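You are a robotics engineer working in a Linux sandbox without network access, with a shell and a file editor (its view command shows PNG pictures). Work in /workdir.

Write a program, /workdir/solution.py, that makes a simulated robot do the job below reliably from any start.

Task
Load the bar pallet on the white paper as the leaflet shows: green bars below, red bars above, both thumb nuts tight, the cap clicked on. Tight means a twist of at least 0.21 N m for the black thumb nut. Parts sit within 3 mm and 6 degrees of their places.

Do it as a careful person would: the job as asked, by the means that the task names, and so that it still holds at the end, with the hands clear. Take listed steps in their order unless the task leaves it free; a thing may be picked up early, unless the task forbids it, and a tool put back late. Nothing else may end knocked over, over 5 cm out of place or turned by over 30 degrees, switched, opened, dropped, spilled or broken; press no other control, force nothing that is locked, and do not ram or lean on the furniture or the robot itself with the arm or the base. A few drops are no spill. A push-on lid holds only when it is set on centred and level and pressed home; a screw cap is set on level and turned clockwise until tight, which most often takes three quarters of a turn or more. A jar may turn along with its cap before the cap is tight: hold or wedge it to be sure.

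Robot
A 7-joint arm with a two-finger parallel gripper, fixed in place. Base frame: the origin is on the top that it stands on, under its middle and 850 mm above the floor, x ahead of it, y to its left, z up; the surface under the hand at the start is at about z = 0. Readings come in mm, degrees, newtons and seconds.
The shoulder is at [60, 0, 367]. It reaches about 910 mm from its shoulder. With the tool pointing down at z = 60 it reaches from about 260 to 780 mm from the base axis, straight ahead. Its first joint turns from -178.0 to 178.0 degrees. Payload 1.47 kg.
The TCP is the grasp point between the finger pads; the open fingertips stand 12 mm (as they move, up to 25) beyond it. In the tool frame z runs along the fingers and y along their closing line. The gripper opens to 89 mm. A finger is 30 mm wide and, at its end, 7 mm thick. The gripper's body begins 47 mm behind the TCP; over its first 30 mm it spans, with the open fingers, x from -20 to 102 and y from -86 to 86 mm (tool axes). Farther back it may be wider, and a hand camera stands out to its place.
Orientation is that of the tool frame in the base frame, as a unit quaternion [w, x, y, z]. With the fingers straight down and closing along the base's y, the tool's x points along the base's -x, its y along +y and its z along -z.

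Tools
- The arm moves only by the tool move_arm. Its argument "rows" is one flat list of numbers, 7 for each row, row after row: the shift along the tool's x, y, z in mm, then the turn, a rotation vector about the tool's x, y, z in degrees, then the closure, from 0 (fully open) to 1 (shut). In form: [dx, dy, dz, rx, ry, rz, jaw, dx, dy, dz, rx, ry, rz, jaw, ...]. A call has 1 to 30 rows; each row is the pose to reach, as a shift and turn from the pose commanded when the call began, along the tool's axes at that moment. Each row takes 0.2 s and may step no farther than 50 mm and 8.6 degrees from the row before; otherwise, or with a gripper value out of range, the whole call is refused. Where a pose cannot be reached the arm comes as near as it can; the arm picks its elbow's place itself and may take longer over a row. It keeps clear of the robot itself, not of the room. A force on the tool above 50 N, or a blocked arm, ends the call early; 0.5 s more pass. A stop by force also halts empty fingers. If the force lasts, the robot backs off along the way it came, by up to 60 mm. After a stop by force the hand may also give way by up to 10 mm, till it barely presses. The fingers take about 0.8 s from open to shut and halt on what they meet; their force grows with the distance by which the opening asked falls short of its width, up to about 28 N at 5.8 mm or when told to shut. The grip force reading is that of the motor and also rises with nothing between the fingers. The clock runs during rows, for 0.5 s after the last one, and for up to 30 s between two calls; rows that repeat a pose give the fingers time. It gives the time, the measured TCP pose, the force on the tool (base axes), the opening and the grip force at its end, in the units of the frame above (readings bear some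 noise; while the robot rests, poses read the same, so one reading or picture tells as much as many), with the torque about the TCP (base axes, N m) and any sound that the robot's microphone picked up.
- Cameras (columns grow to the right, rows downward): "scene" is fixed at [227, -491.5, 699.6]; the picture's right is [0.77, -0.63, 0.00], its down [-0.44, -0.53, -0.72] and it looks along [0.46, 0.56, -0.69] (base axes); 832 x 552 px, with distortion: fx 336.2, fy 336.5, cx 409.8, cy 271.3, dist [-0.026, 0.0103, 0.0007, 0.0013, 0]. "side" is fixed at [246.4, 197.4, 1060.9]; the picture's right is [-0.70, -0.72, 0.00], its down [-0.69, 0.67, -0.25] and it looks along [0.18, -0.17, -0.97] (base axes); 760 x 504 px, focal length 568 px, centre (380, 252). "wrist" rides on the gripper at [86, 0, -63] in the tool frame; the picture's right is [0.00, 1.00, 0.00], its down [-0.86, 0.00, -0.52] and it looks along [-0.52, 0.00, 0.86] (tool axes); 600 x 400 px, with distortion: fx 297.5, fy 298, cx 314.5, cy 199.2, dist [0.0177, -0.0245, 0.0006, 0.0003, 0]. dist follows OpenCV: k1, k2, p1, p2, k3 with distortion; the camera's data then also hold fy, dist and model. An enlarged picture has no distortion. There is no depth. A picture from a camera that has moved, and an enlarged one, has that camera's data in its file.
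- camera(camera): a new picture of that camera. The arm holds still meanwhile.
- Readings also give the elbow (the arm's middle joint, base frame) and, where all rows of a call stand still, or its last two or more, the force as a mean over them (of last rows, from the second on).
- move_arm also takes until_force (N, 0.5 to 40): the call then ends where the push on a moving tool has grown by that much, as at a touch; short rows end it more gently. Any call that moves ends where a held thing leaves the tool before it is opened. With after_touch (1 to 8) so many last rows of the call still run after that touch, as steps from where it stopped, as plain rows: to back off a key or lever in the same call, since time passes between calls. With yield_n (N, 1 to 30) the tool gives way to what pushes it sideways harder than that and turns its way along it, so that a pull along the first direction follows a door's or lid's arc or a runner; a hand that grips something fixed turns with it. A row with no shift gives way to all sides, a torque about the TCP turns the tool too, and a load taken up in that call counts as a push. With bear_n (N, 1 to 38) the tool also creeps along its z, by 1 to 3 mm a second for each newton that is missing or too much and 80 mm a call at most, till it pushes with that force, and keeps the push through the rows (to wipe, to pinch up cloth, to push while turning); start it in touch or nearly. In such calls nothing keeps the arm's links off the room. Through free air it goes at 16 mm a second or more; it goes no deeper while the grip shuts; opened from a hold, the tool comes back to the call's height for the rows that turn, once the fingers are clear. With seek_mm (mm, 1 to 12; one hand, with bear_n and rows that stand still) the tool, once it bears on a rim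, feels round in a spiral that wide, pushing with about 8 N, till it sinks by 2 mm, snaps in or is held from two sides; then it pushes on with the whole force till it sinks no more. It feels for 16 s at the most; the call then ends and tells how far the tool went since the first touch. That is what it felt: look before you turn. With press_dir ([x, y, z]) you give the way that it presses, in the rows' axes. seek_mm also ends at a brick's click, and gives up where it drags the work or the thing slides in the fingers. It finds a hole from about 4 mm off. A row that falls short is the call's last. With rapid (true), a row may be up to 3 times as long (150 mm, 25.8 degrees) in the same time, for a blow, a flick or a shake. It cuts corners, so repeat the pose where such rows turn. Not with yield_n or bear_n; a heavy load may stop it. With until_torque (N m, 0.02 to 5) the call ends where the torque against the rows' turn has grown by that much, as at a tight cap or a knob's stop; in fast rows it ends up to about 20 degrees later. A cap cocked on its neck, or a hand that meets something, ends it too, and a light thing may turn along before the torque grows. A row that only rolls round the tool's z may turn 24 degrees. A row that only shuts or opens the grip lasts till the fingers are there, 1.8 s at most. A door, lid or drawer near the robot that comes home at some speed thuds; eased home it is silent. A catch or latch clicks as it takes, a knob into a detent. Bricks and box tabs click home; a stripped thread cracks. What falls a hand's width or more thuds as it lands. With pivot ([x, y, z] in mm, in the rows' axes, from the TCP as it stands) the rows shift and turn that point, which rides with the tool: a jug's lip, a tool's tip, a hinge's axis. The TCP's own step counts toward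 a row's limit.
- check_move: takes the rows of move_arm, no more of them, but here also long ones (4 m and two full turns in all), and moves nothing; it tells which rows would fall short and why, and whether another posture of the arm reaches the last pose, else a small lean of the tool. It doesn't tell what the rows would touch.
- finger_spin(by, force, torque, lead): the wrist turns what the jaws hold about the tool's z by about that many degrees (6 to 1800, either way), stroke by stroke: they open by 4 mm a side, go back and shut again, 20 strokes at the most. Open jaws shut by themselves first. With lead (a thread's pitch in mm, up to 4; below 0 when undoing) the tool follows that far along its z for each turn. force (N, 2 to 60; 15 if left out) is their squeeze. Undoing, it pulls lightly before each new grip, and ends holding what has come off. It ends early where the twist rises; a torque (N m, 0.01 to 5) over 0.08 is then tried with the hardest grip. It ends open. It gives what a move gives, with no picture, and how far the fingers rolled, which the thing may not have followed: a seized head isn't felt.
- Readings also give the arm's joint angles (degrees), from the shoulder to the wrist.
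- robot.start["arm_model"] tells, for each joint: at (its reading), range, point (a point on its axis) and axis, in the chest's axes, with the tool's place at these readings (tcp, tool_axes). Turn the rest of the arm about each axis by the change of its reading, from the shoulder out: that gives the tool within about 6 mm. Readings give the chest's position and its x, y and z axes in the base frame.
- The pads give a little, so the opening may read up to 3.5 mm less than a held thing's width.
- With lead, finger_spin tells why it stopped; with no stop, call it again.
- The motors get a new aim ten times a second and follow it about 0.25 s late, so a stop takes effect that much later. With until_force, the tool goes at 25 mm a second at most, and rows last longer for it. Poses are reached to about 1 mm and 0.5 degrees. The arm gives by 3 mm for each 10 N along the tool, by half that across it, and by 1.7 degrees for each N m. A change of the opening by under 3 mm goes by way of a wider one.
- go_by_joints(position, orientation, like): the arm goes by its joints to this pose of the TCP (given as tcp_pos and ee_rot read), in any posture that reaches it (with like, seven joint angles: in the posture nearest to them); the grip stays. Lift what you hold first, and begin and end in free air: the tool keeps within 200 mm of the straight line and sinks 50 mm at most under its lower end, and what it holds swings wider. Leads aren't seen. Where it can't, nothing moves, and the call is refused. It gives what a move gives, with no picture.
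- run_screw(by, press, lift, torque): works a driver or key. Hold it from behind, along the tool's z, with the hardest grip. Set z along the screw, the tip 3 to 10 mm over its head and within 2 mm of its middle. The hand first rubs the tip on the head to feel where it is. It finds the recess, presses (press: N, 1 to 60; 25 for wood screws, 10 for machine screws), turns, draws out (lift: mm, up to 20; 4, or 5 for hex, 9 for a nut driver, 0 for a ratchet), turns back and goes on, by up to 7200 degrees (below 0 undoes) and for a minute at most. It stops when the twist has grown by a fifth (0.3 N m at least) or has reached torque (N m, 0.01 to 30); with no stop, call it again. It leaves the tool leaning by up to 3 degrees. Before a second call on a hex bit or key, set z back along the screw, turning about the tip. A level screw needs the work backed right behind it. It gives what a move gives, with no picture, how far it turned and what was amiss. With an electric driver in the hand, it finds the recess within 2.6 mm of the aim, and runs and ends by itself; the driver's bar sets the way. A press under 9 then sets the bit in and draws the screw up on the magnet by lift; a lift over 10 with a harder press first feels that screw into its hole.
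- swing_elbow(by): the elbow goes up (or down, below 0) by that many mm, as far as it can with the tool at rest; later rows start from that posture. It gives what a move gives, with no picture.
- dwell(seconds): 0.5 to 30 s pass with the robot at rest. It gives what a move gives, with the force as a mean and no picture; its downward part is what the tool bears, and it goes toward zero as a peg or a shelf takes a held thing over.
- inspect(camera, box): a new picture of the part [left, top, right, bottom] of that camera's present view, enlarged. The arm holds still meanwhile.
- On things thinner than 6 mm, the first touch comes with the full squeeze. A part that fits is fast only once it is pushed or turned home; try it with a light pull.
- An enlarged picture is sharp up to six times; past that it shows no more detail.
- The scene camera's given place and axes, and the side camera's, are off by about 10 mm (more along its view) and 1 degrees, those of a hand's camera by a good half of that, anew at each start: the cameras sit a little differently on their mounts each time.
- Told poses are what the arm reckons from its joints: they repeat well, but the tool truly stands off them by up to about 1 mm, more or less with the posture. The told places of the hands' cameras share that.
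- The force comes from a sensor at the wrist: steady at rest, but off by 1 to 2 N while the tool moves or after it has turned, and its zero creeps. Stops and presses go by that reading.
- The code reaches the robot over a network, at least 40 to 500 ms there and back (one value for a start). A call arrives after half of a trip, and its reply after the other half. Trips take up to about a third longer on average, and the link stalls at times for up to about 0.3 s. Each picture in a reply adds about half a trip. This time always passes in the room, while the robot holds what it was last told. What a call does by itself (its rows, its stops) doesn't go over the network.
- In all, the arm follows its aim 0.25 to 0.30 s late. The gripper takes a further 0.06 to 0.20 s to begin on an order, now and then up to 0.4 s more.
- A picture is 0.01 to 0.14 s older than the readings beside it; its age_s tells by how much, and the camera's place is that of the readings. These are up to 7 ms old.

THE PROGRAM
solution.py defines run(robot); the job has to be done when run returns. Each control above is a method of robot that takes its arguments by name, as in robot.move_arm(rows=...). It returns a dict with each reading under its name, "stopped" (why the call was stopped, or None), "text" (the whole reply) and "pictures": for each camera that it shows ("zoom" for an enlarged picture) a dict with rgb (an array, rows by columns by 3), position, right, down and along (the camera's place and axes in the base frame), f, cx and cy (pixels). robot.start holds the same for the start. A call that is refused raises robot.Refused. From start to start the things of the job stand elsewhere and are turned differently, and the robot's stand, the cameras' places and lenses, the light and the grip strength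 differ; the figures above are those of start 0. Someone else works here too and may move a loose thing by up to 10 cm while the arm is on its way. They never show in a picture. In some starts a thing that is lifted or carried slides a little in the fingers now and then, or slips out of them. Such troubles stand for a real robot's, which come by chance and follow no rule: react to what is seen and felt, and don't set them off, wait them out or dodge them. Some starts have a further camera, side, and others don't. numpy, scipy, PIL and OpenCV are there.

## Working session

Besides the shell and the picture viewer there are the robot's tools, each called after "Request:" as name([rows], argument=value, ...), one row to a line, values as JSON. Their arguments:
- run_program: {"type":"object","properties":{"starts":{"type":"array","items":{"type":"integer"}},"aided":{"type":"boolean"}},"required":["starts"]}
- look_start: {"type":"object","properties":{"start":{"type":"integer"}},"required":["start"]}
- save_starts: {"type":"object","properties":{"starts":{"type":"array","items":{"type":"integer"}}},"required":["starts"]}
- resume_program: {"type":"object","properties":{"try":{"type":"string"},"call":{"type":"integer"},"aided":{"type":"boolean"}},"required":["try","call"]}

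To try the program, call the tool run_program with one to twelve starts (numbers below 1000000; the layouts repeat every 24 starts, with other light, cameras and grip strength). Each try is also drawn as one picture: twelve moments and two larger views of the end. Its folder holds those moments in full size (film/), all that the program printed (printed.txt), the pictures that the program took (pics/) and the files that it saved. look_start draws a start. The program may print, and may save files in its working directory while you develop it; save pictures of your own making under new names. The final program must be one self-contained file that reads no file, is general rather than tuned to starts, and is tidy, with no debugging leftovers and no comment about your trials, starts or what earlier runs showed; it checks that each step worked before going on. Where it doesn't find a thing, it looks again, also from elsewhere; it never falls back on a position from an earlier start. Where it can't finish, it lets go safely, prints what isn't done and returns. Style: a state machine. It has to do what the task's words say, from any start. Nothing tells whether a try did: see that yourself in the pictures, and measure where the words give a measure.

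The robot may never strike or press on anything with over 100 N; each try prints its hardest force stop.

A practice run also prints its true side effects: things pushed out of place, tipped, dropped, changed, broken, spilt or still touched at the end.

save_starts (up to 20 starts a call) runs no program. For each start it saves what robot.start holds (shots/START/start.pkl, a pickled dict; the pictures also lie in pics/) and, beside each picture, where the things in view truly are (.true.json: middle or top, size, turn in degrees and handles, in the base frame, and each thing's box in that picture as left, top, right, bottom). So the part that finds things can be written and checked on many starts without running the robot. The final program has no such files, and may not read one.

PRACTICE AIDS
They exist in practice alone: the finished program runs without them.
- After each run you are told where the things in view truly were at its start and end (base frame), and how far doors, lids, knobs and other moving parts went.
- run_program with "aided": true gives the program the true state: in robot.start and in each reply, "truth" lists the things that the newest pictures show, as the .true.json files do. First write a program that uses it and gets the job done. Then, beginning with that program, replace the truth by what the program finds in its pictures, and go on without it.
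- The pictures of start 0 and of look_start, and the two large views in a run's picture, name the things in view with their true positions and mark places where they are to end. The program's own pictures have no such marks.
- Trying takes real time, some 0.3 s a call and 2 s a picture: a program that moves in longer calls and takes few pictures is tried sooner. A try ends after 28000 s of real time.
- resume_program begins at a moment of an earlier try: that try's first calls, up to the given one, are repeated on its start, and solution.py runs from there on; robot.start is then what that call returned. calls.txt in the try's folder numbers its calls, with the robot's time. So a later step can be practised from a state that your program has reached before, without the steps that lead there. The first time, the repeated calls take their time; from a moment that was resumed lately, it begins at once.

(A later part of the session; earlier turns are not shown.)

View /workdir/tmp/m_scene_0.png

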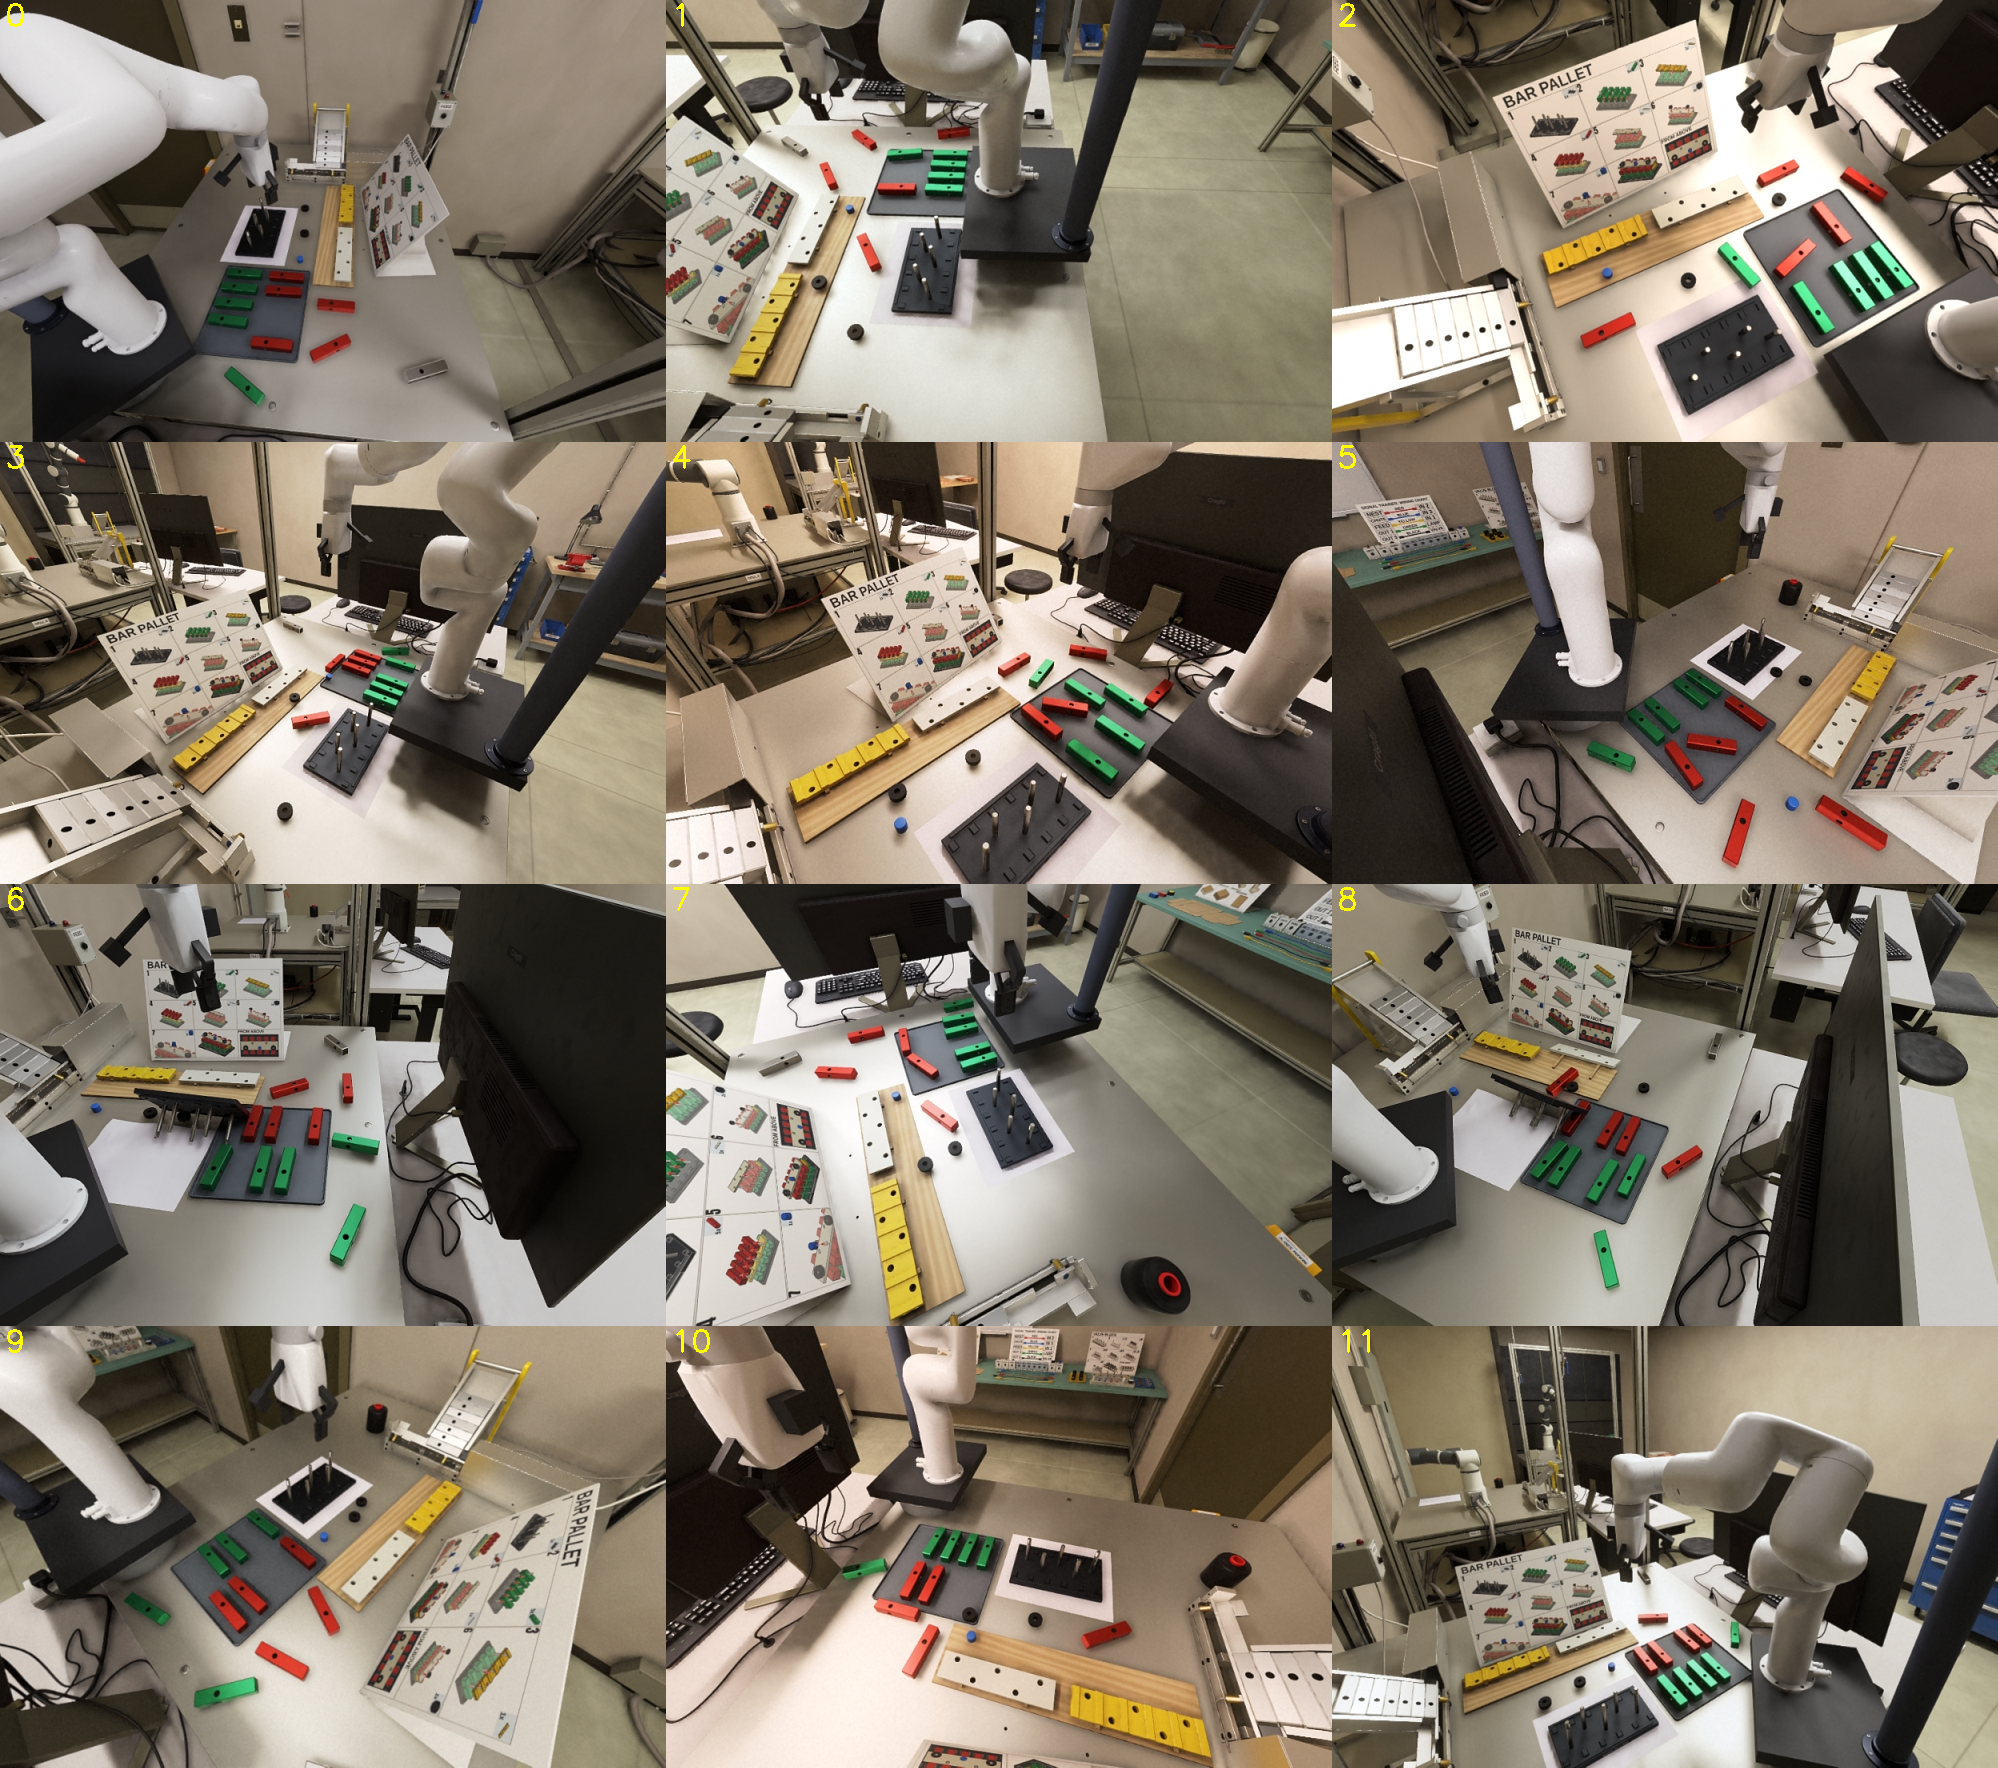

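View /workdir/tmp/m_side_0.png

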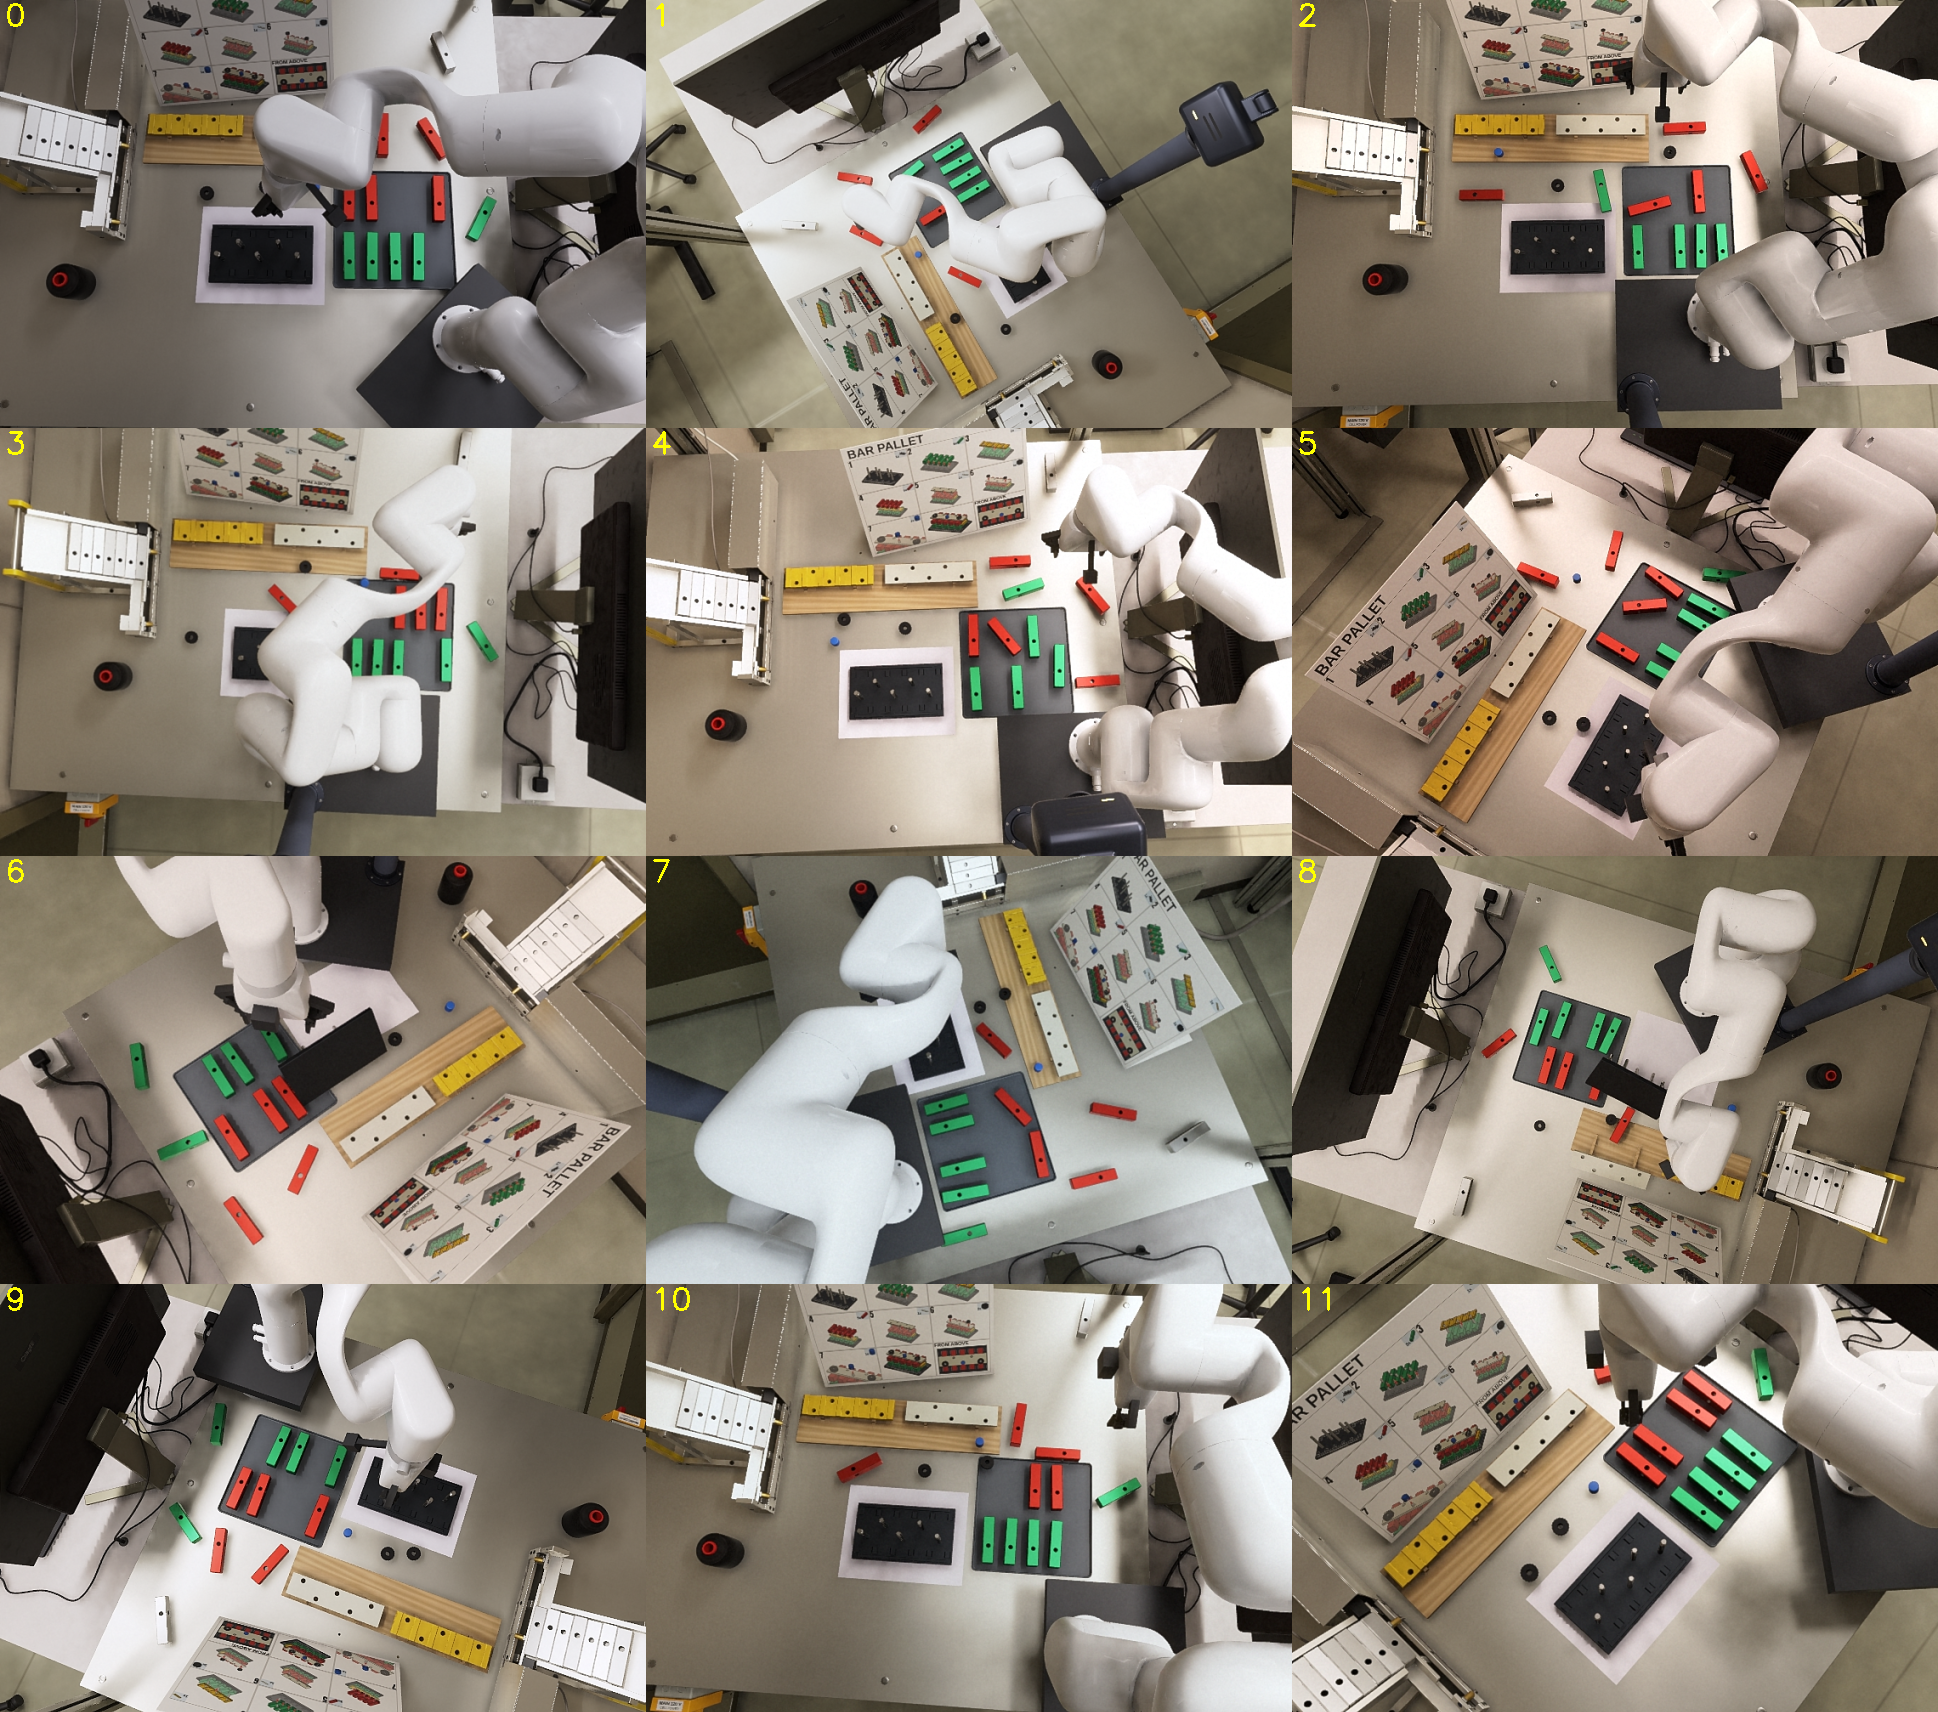

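View /workdir/tmp/m_scene_12.png

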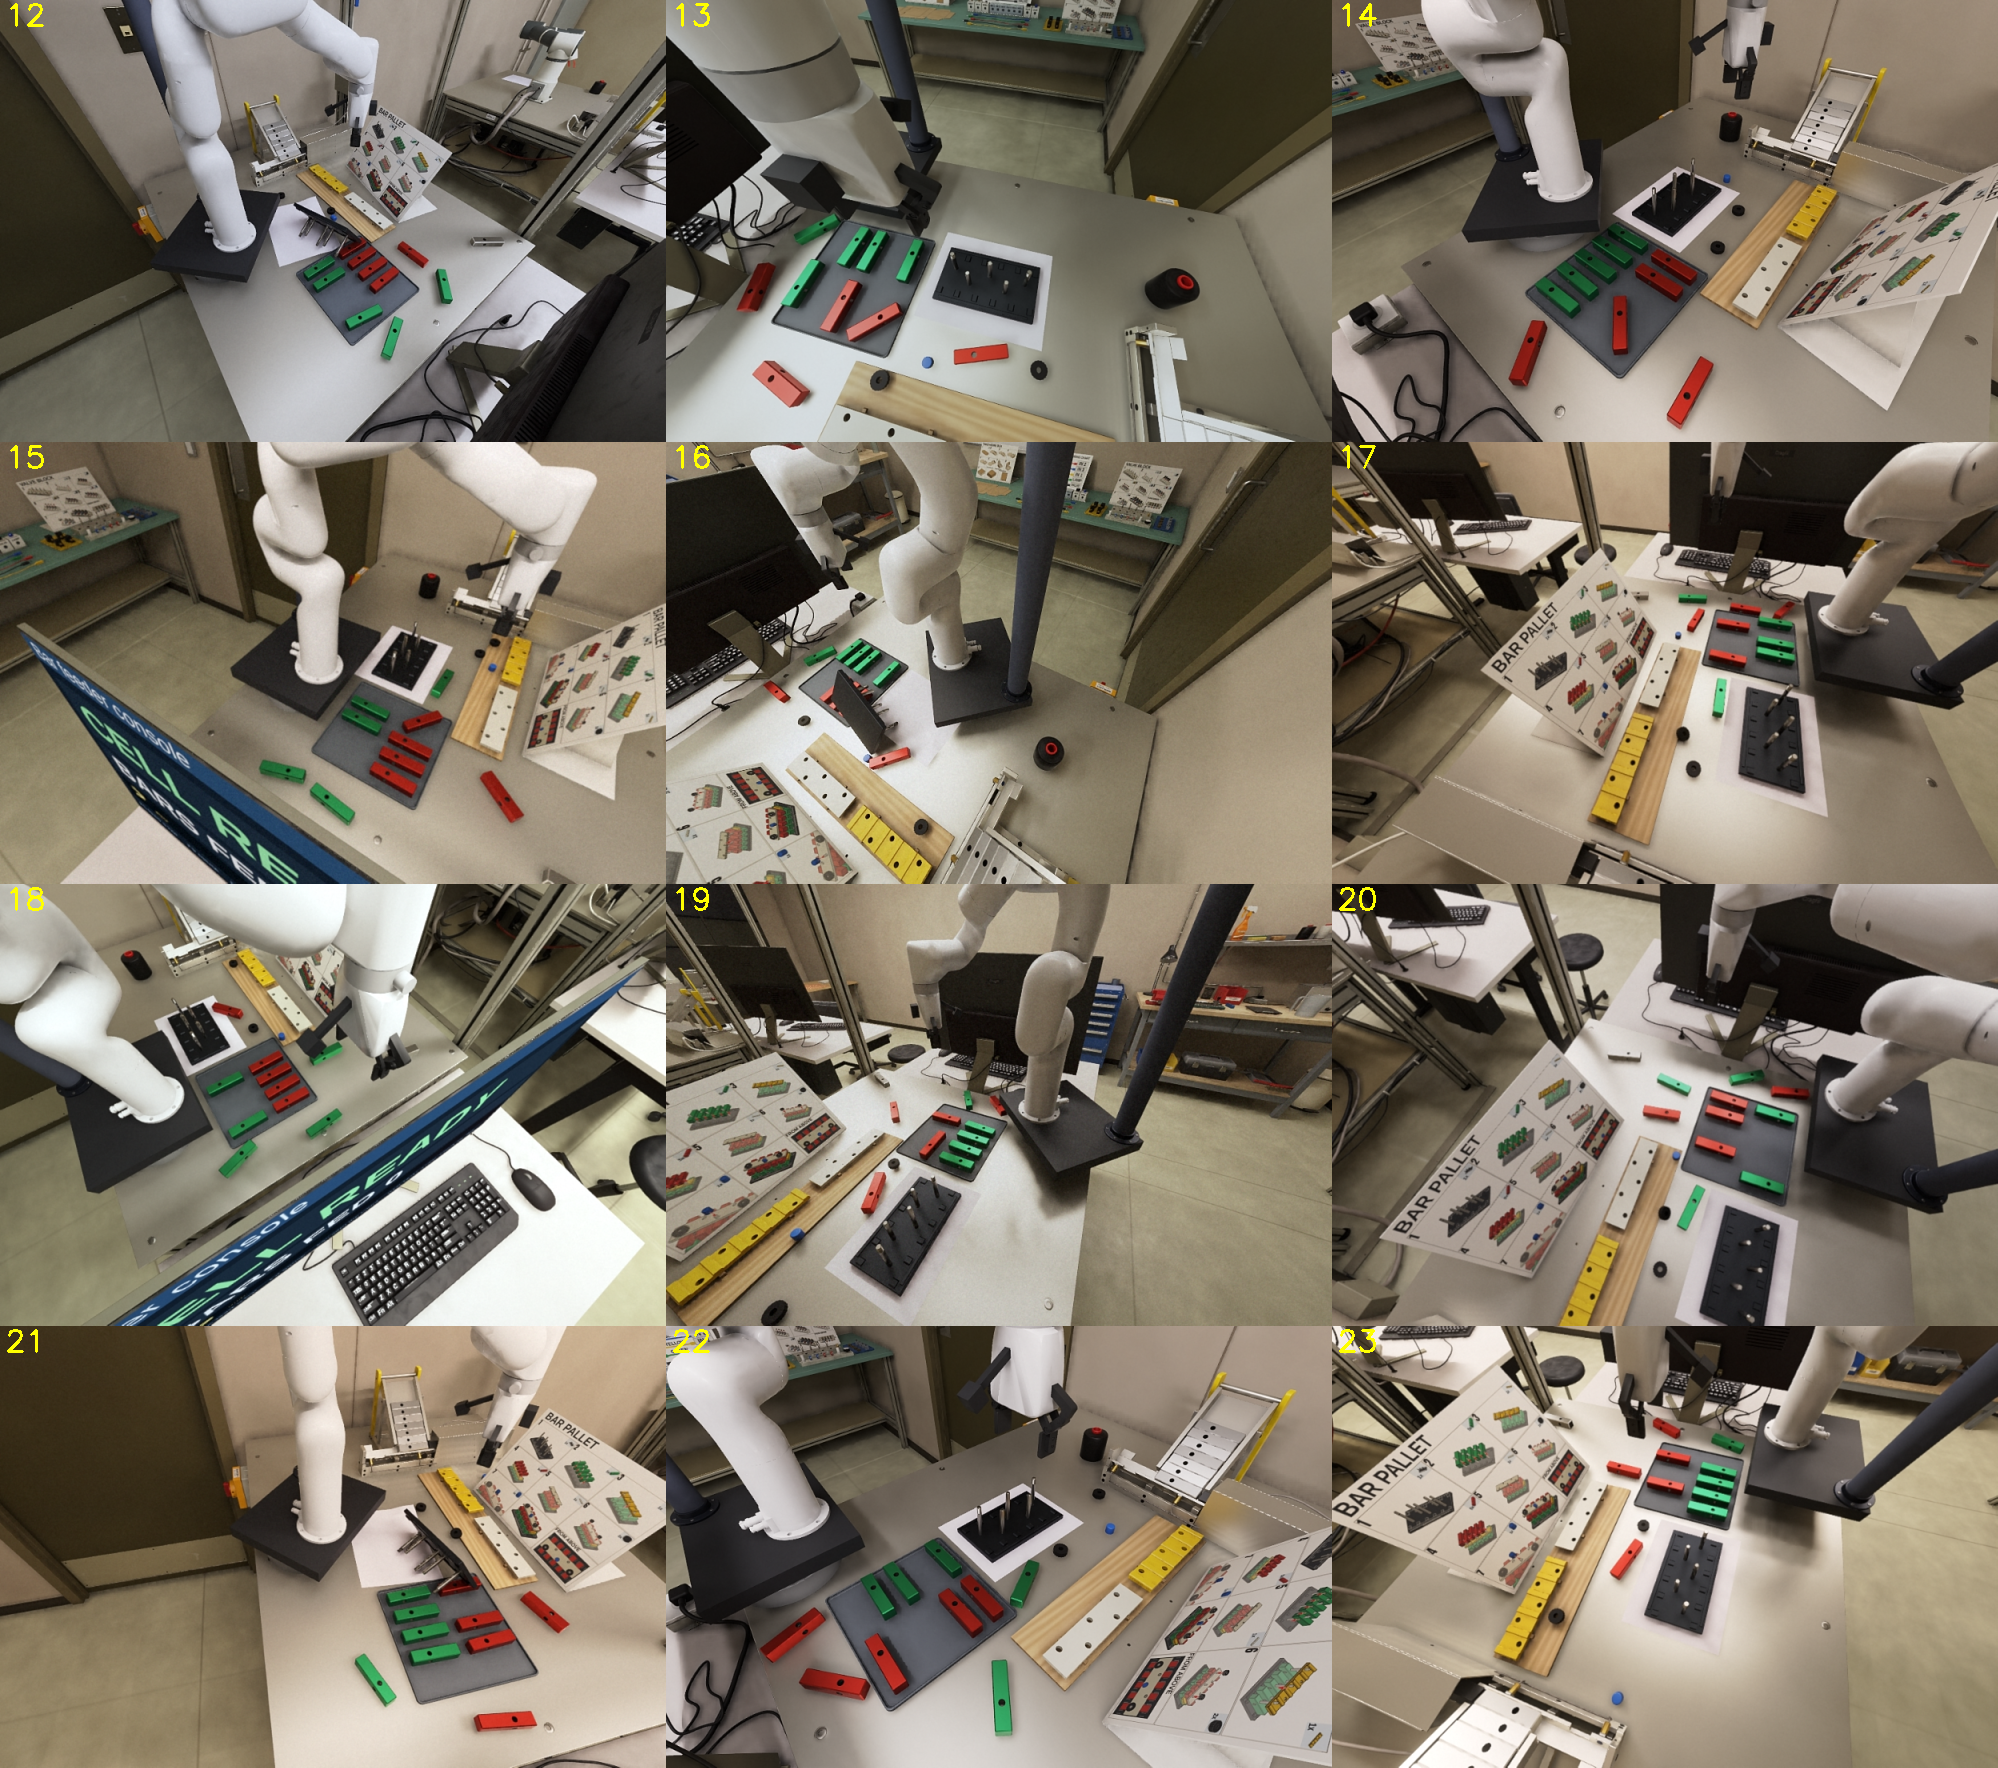

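View /workdir/tmp/m_side_12.png

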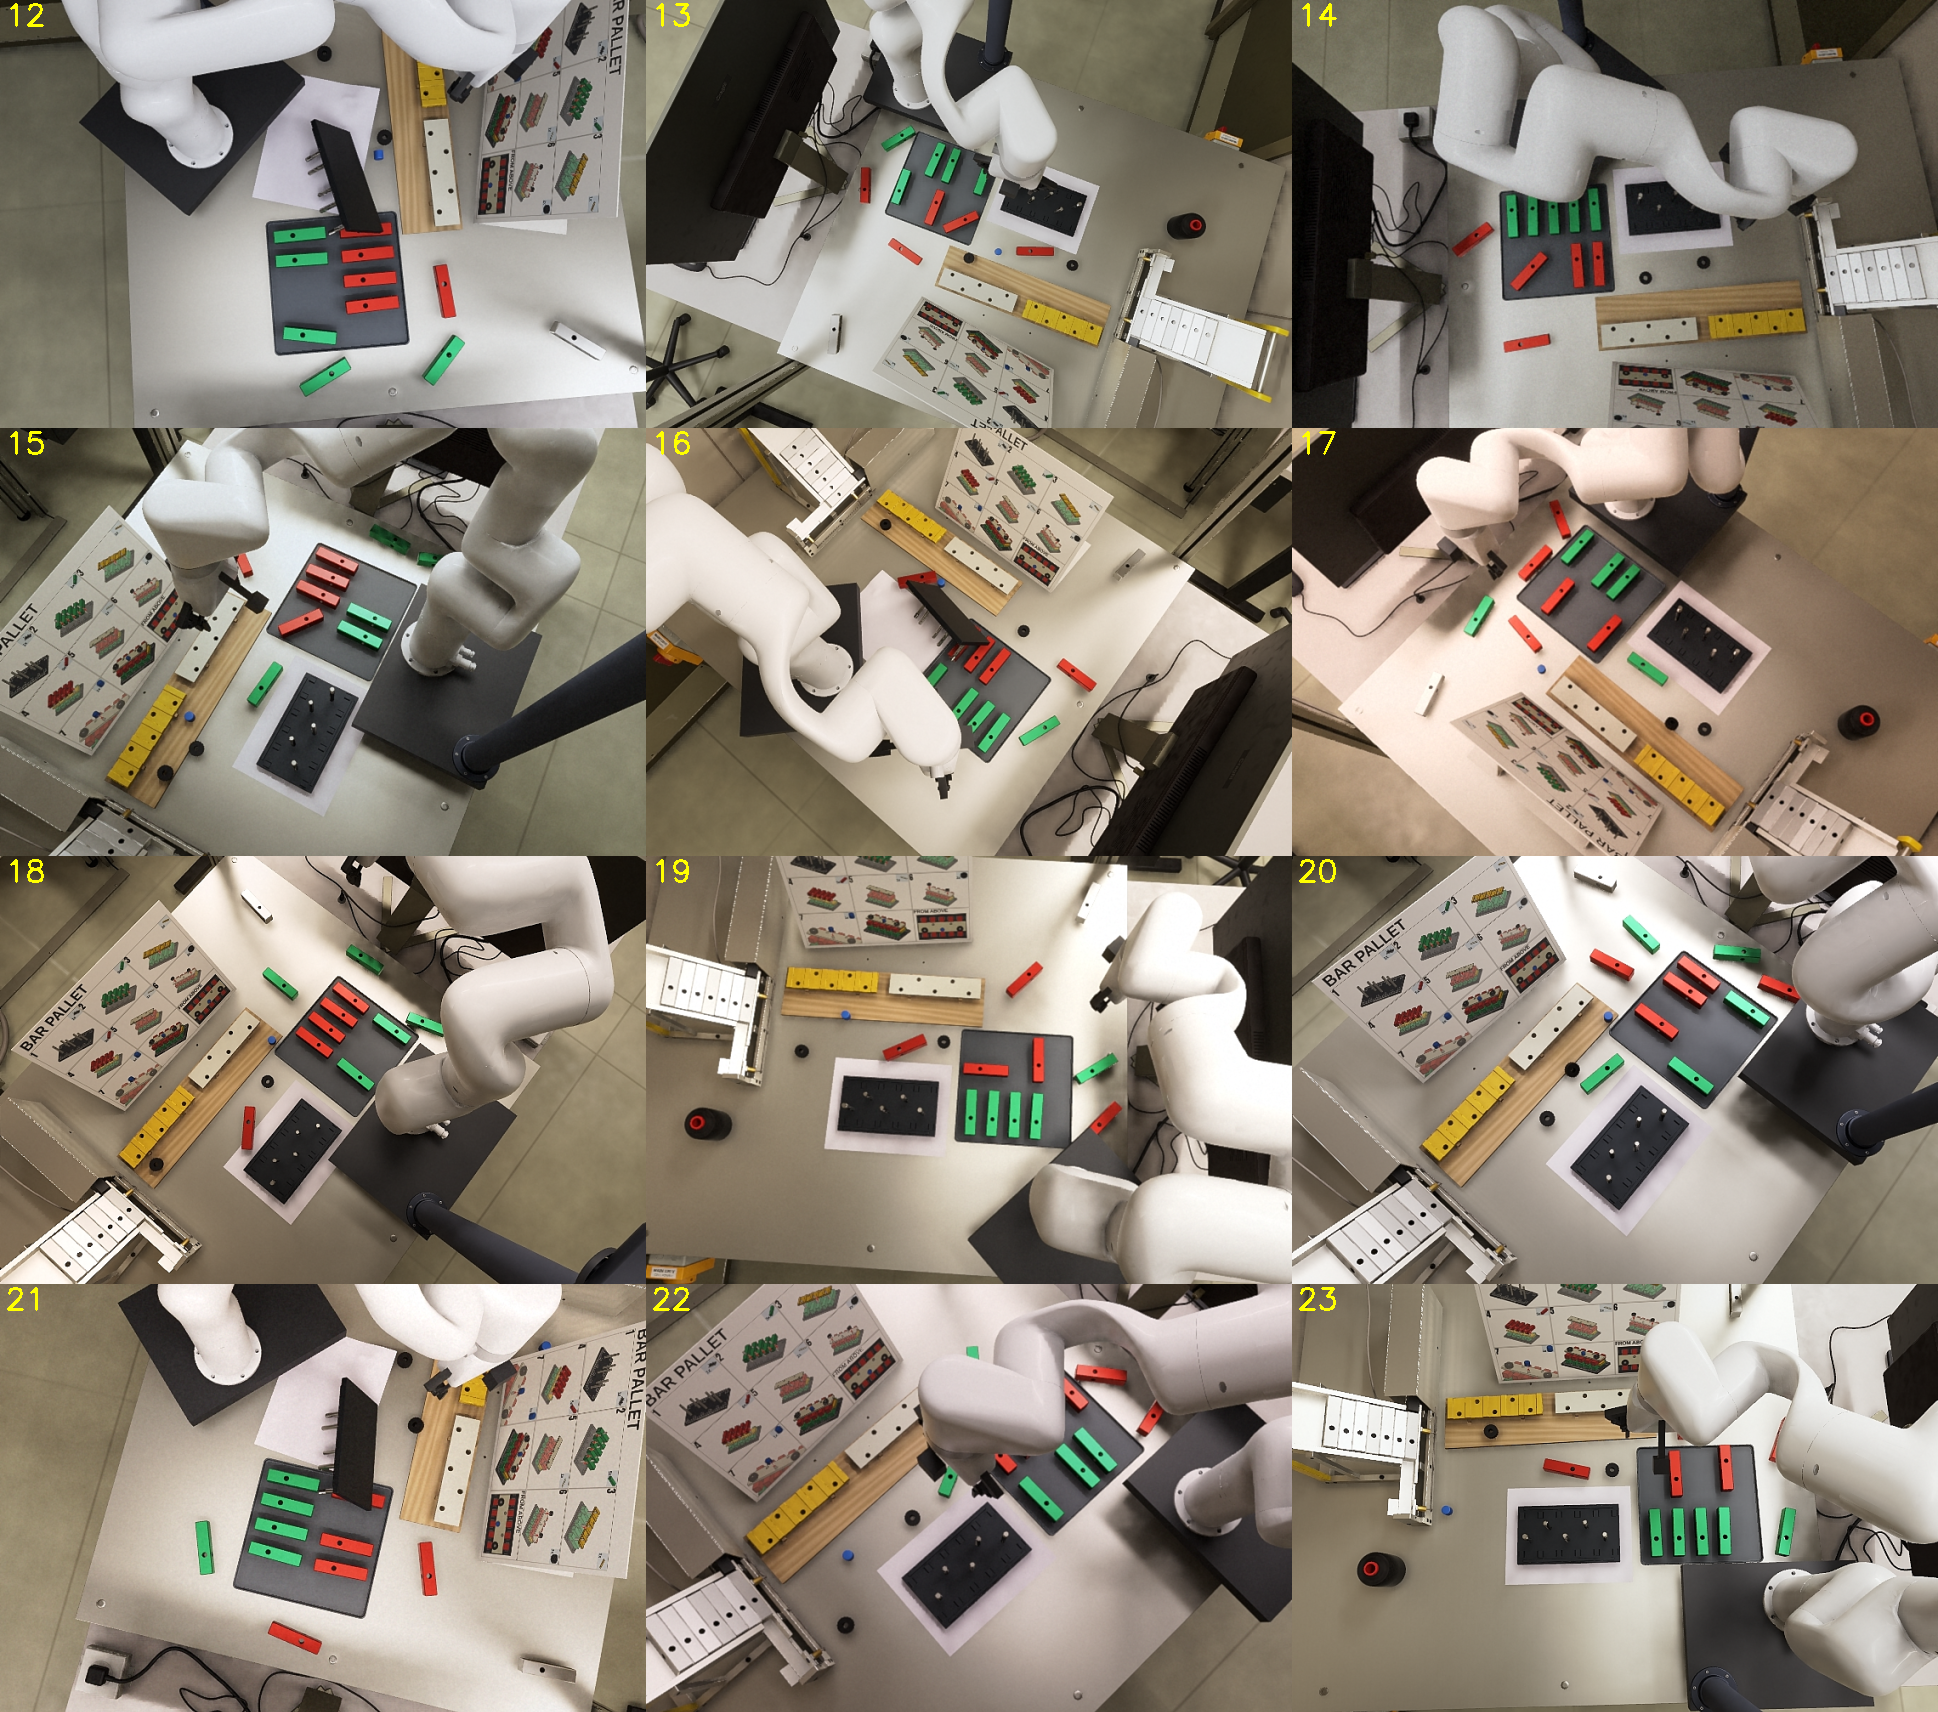

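```bash
cd /workdir; python3 -c "
import json,pickle,glob
for i in range(24):
    s=pickle.load(open(f'shots/{i}/start.pkl','rb'))
    th={}
    for f in glob.glob(f'shots/{i}/pics/*.true.json'):
        for t in json.load(open(f))['things']:
            th[(t['name'],tuple(t['centre']))]=t
    print(i,s['tcp_pos'],s['joint angles'],list(s['pictures']),len(th))
    for k,t in sorted(th.items()):
        if 'anod' in t['name'] and t['tilt']==0: continue
        print('     ',t['name'][:12],t['centre'],t['yaw'],t['tilt'],t['foot_top_z'])
" | cut -c1-150 | head -200
```

```text
0 [458.9, 55.7, 265.5] [86.1, -30.4, -72.7, 134.6, -33.9, 60.1, -145.6] ['scene', 'wrist', 'side'] 16
      bar pallet [474.0, 166.0, 46.0] -135.0 0 [0.0, 92.0]
      black thumb  [581.0, 54.0, 8.0] 131.0 0 [0.0, 16.0]
      black thumb  [663.0, 161.0, 8.0] -75.0 0 [0.0, 16.0]
      blue cap [502.0, -27.0, 9.0] -151.0 0 [0.0, 18.0]
      white strap [625.0, -105.0, 20.0] -135.0 0 [16.0, 24.0]
      yellow divid [802.0, 71.0, 22.0] -135.0 0 [16.0, 27.0]
1 [457.8, -67.9, 266.6] [-98.8, -54.1, 75.1, 131.9, 53.8, 76.3, 129.0] ['scene', 'wrist', 'side'] 16
      bar tray [280.0, -90.0, 5.0] -90.0 0 [0.0, 10.0]
      black thumb  [345.0, 364.0, 8.0] -178.0 0 [0.0, 16.0]
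      black thumb  [458.0, 259.0, 16.0] -94.0 0 [8.0, 24.0]
      blue cap [456.0, 39.0, 17.0] 71.0 0 [8.0, 26.0]
      white strap [525.0, 102.0, 20.0] -91.0 0 [16.0, 24.0]
      yellow divid [528.0, 352.0, 22.0] -91.0 0 [16.0, 27.0]
2 [518.3, 129.6, 246.1] [-58.8, 36.6, 83.7, 120.1, -41.9, 62.6, -134.2] ['scene', 'wrist', 'side'] 16
      black thumb  [368.0, 353.0, 8.0] -34.0 0 [0.0, 16.0]
      black thumb  [448.0, 74.0, 8.0] -60.0 0 [0.0, 16.0]
      blue cap [452.0, 497.0, 17.0] 20.0 0 [8.0, 26.0]
      pallet leafl [708.0, 347.0, 133.0] -85.0 0 [0.0, 265.0]
      white strap [517.0, 245.0, 20.0] -91.0 0 [16.0, 24.0]
      yellow divid [521.0, 495.0, 22.0] -91.0 0 [16.0, 27.0]
3 [446.6, -35.6, 352.6] [-86.7, -48.0, 62.0, 126.4, 41.3, 83.4, 138.9] ['scene', 'wrist', 'side'] 16
      bar tray [280.0, -40.0, 5.0] -90.0 0 [0.0, 10.0]
      black thumb  [251.0, 469.0, 8.0] -145.0 0 [0.0, 16.0]
      black thumb  [436.0, 196.0, 16.0] 78.0 0 [8.0, 24.0]
      blue cap [404.0, 49.0, 16.0] -99.0 26 [3.0, 30.0]
      white strap [513.0, 165.0, 20.0] -90.0 0 [16.0, 24.0]
      yellow divid [513.0, 415.0, 22.0] -90.0 0 [16.0, 27.0]
4 [461.2, 37.6, 268.4] [84.3, -32.5, -72.8, 134.3, -35.7, 61.5, -146.5] ['scene', 'wrist', 'side'] 16
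      black thumb  [374.0, 428.0, 8.0] -121.0 0 [0.0, 16.0]
      black thumb  [403.0, 580.0, 8.0] -131.0 0 [0.0, 16.0]
      blue cap [347.0, 602.0, 9.0] -20.0 0 [0.0, 18.0]Traceback (most recent call last):
  File "<string>", line 12, in <module>
    print('     ',t['name'][:12],t['centre'],t['yaw'],t['tilt'],t['foot_top_z'])
                                             ~^^^^^^^
KeyError: 'yaw'
```

```bash
cd /workdir; cat > tr.py <<'E'
import json,pickle,glob
def things(i):
    th={}
    for f in glob.glob(f'/workdir/shots/{i}/pics/*.true.json'):
        for t in json.load(open(f))['things']:
            th[(t['name'],tuple(t.get('centre',t.get('top',[]))))]=t
    return [t for k,t in sorted(th.items())]
def start(i): return pickle.load(open(f'/workdir/shots/{i}/start.pkl','rb'))
E
python3 -c "
from tr import *
import math
names=set()
for i in range(24):
    th=things(i)
    for t in th: names.add(t['name'])
    o=[]
    for t in th:
        if 'pallet' in t['name'] or 'tray' in t['name'] or t.get('tilt',0)>0 or 'yaw' not in t or 'divid' in t['name']: o.append((t['name'][:10],t.get('centre'),t.get('yaw'),t.get('tilt')))
    rb=[round(math.hypot(*t['centre'][:2])) for t in th if 'centre' in t and ('anod' in t['name'] or 'nut' in t['name'] or 'cap' in t['name'])]
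    print(i,len(th),min(rb),max(rb),o)
print(names)
for t in things(4)+things(6):
    if 'yaw' not in t or 'pallet' in t['name']: print(t)
"
```

```text
0 16 240 682 [('bar pallet', [474.0, 166.0, 46.0], -135.0, 0), ('yellow div', [802.0, 71.0, 22.0], -135.0, 0)]
1 16 218 569 [('bar tray', [280.0, -90.0, 5.0], -90.0, 0), ('yellow div', [528.0, 352.0, 22.0], -91.0, 0)]
2 16 214 672 [('pallet lea', [708.0, 347.0, 133.0], -85.0, 0), ('yellow div', [521.0, 495.0, 22.0], -91.0, 0)]
3 16 214 532 [('bar tray', [280.0, -40.0, 5.0], -90.0, 0), ('blue cap', [404.0, 49.0, 16.0], -99.0, 26), ('yellow div', [513.0, 415.0, 22.0], -90.0, 0)]
4 16 224 706 [('network le', [420.0, -174.0, 37.0], None, None), ('yellow div', [513.0, 615.0, 22.0], -90.0, 0)]
5 16 209 630 [('bar pallet', [474.0, 166.0, 46.0], -135.0, 0), ('yellow div', [797.0, 69.0, 22.0], -134.0, 0)]
6 16 326 716 [('bar pallet', [335.0, 104.0, 49.0], -48.0, 123), ('black thum', [334.0, 181.0, 9.0], -74.0, 9), ('yellow div', [301.0, 441.0, 22.0], -47.0, 0)]
7 16 209 591 [('bar pallet', [218.0, 352.0, 46.0], -90.0, 0), ('yellow div', [517.0, 514.0, 22.0], -90.0, 0)]
8 16 328 630 [('bar pallet', [322.0, 115.0, 53.0], -55.0, 123), ('white stra', [498.0, 306.0, 12.0], -45.0, 20), ('yellow div', [282.0, 444.0, 22.0], -45.0, 0)]
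9 16 216 613 [('bar pallet', [452.0, -218.0, 46.0], 180.0, 0), ('yellow div', [615.0, -513.0, 22.0], 180.0, 0)]
10 16 241 678 [('black thum', [273.0, -398.0, 12.0], 70.0, 2), ('yellow div', [615.0, -513.0, 22.0], -180.0, 0)]
11 16 239 656 [('bar tray', [312.0, -74.0, 5.0], -134.0, 0), ('yellow div', [798.0, 64.0, 22.0], -135.0, 0)]
12 16 322 697 [('blue cap', [337.0, 214.0, 10.0], -136.0, 90), ('pallet lea', [541.0, 459.0, 133.0], -57.0, 0), ('yellow div', [281.0, 444.0, 22.0], -45.0, 0)]
13 16 192 690 [('bar pallet', [218.0, 452.0, 46.0], -90.0, 0), ('yellow div', [519.0, 610.0, 22.0], -90.0, 0)]
14 16 214 528 [('bar pallet', [332.0, 24.0, 46.0], -135.0, 0), ('yellow div', [656.0, -69.0, 22.0], -135.0, 0)]
15 16 214 639 [('black thum', [410.0, 393.0, 9.0], 47.0, 7), ('yellow div', [513.0, 415.0, 22.0], -90.0, 0)]
16 16 299 667 [('bar tray', [413.0, -65.0, 5.0], -45.0, 0), ('yellow div', [282.0, 445.0, 22.0], -45.0, 0)]
17 16 218 613 [('black thum', [416.0, 419.0, 13.0], -84.0, 34), ('yellow div', [513.0, 515.0, 22.0], -90.0, 0)]
18 16 214 664 [('yellow div', [513.0, 415.0, 22.0], -90.0, 0)]
19 16 218 749 [('network le', [175.0, -420.0, 37.0], None, None), ('yellow div', [798.0, 72.0, 22.0], -135.0, 0)]
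20 16 184 647 [('black thum', [417.0, 409.0, 13.0], -23.0, 44), ('yellow div', [513.0, 615.0, 22.0], -90.0, 0)]
21 16 322 673 [('bar pallet', [318.0, 89.0, 53.0], -36.0, 123), ('black thum', [354.0, 254.0, 13.0], 177.0, 33), ('yellow div', [297.0, 448.0, 22.0], -45.0, 0)]
22 16 194 755 [('bar pallet', [452.0, -218.0, 46.0], 180.0, 0), ('yellow div', [624.0, -520.0, 22.0], -179.0, 0)]
23 16 211 777 [('bar tray', [280.0, 160.0, 5.0], -90.0, 0), ('yellow div', [518.0, 619.0, 22.0], -88.0, 0)]
{'red anodised bar', 'white strap', 'network lead', 'bar tray', 'desk computer', 'green anodised bar', 'bar pallet', 'blue cap', 'black thumb nut', 'yellow divider', 'strap board', 'pallet leaflet'}
{'name': 'network lead', 'centre': [420.0, -174.0, 37.0], 'corners': [[566.0, -182.0, -10.0], [566.0, -182.0, -10.0], [298.0, -201.0, 114.0], [298.0, -221.0, 115.0]], 'top_z': 116.0, 'box': [517, 223, 639, 251]}
{'name': 'bar pallet', 'centre': [335.0, 104.0, 49.0], 'size': [226.0, 130.0, 92.0], 'yaw': -48.0, 'tilt': 123, 'foot_top_z': [-37.0, 135.0], 'box': [167, 255, 313, 325]}
```

```bash
cd /workdir; cat > solution.py <<'E'
import numpy as np
from scipy.spatial.transform import Rotation as Rot
def pose(r):
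    q=r['ee_rot']; return np.array(r['tcp_pos'],float), Rot.from_quat([q[1],q[2],q[3],q[0]])
def run(robot):
    r=robot.start
    print({k:v for k,v in r.items() if k not in('pictures','arm_model','text')})
    for b in ([230,0,350,80],[320,0,440,80],[240,50,360,130],[330,40,450,120],[250,90,370,170],[340,70,460,150]):
        r=robot.inspect(camera='side',box=b)
    print(r['text'])
    print({k:(v if k!='rgb' else v.shape) for k,v in r['pictures']['zoom'].items()})
    r=robot.inspect(camera='scene',box=[190,130,420,350])
    r=robot.inspect(camera='side',box=[230,260,370,350])
    r=robot.inspect(camera='side',box=[150,150,400,260])
    r=robot.move_arm(rows=[0,0,-10,0,0,0,0])
    print(r['text']); print(r.keys(), r['pictures'].keys())
    r=robot.check_move(rows=[0,0,100,0,0,0,0, 0,0,100,0,0,170,0,-500,0,100,0,0,170,0])
    print(r)
E
```

```text
(no output)
```

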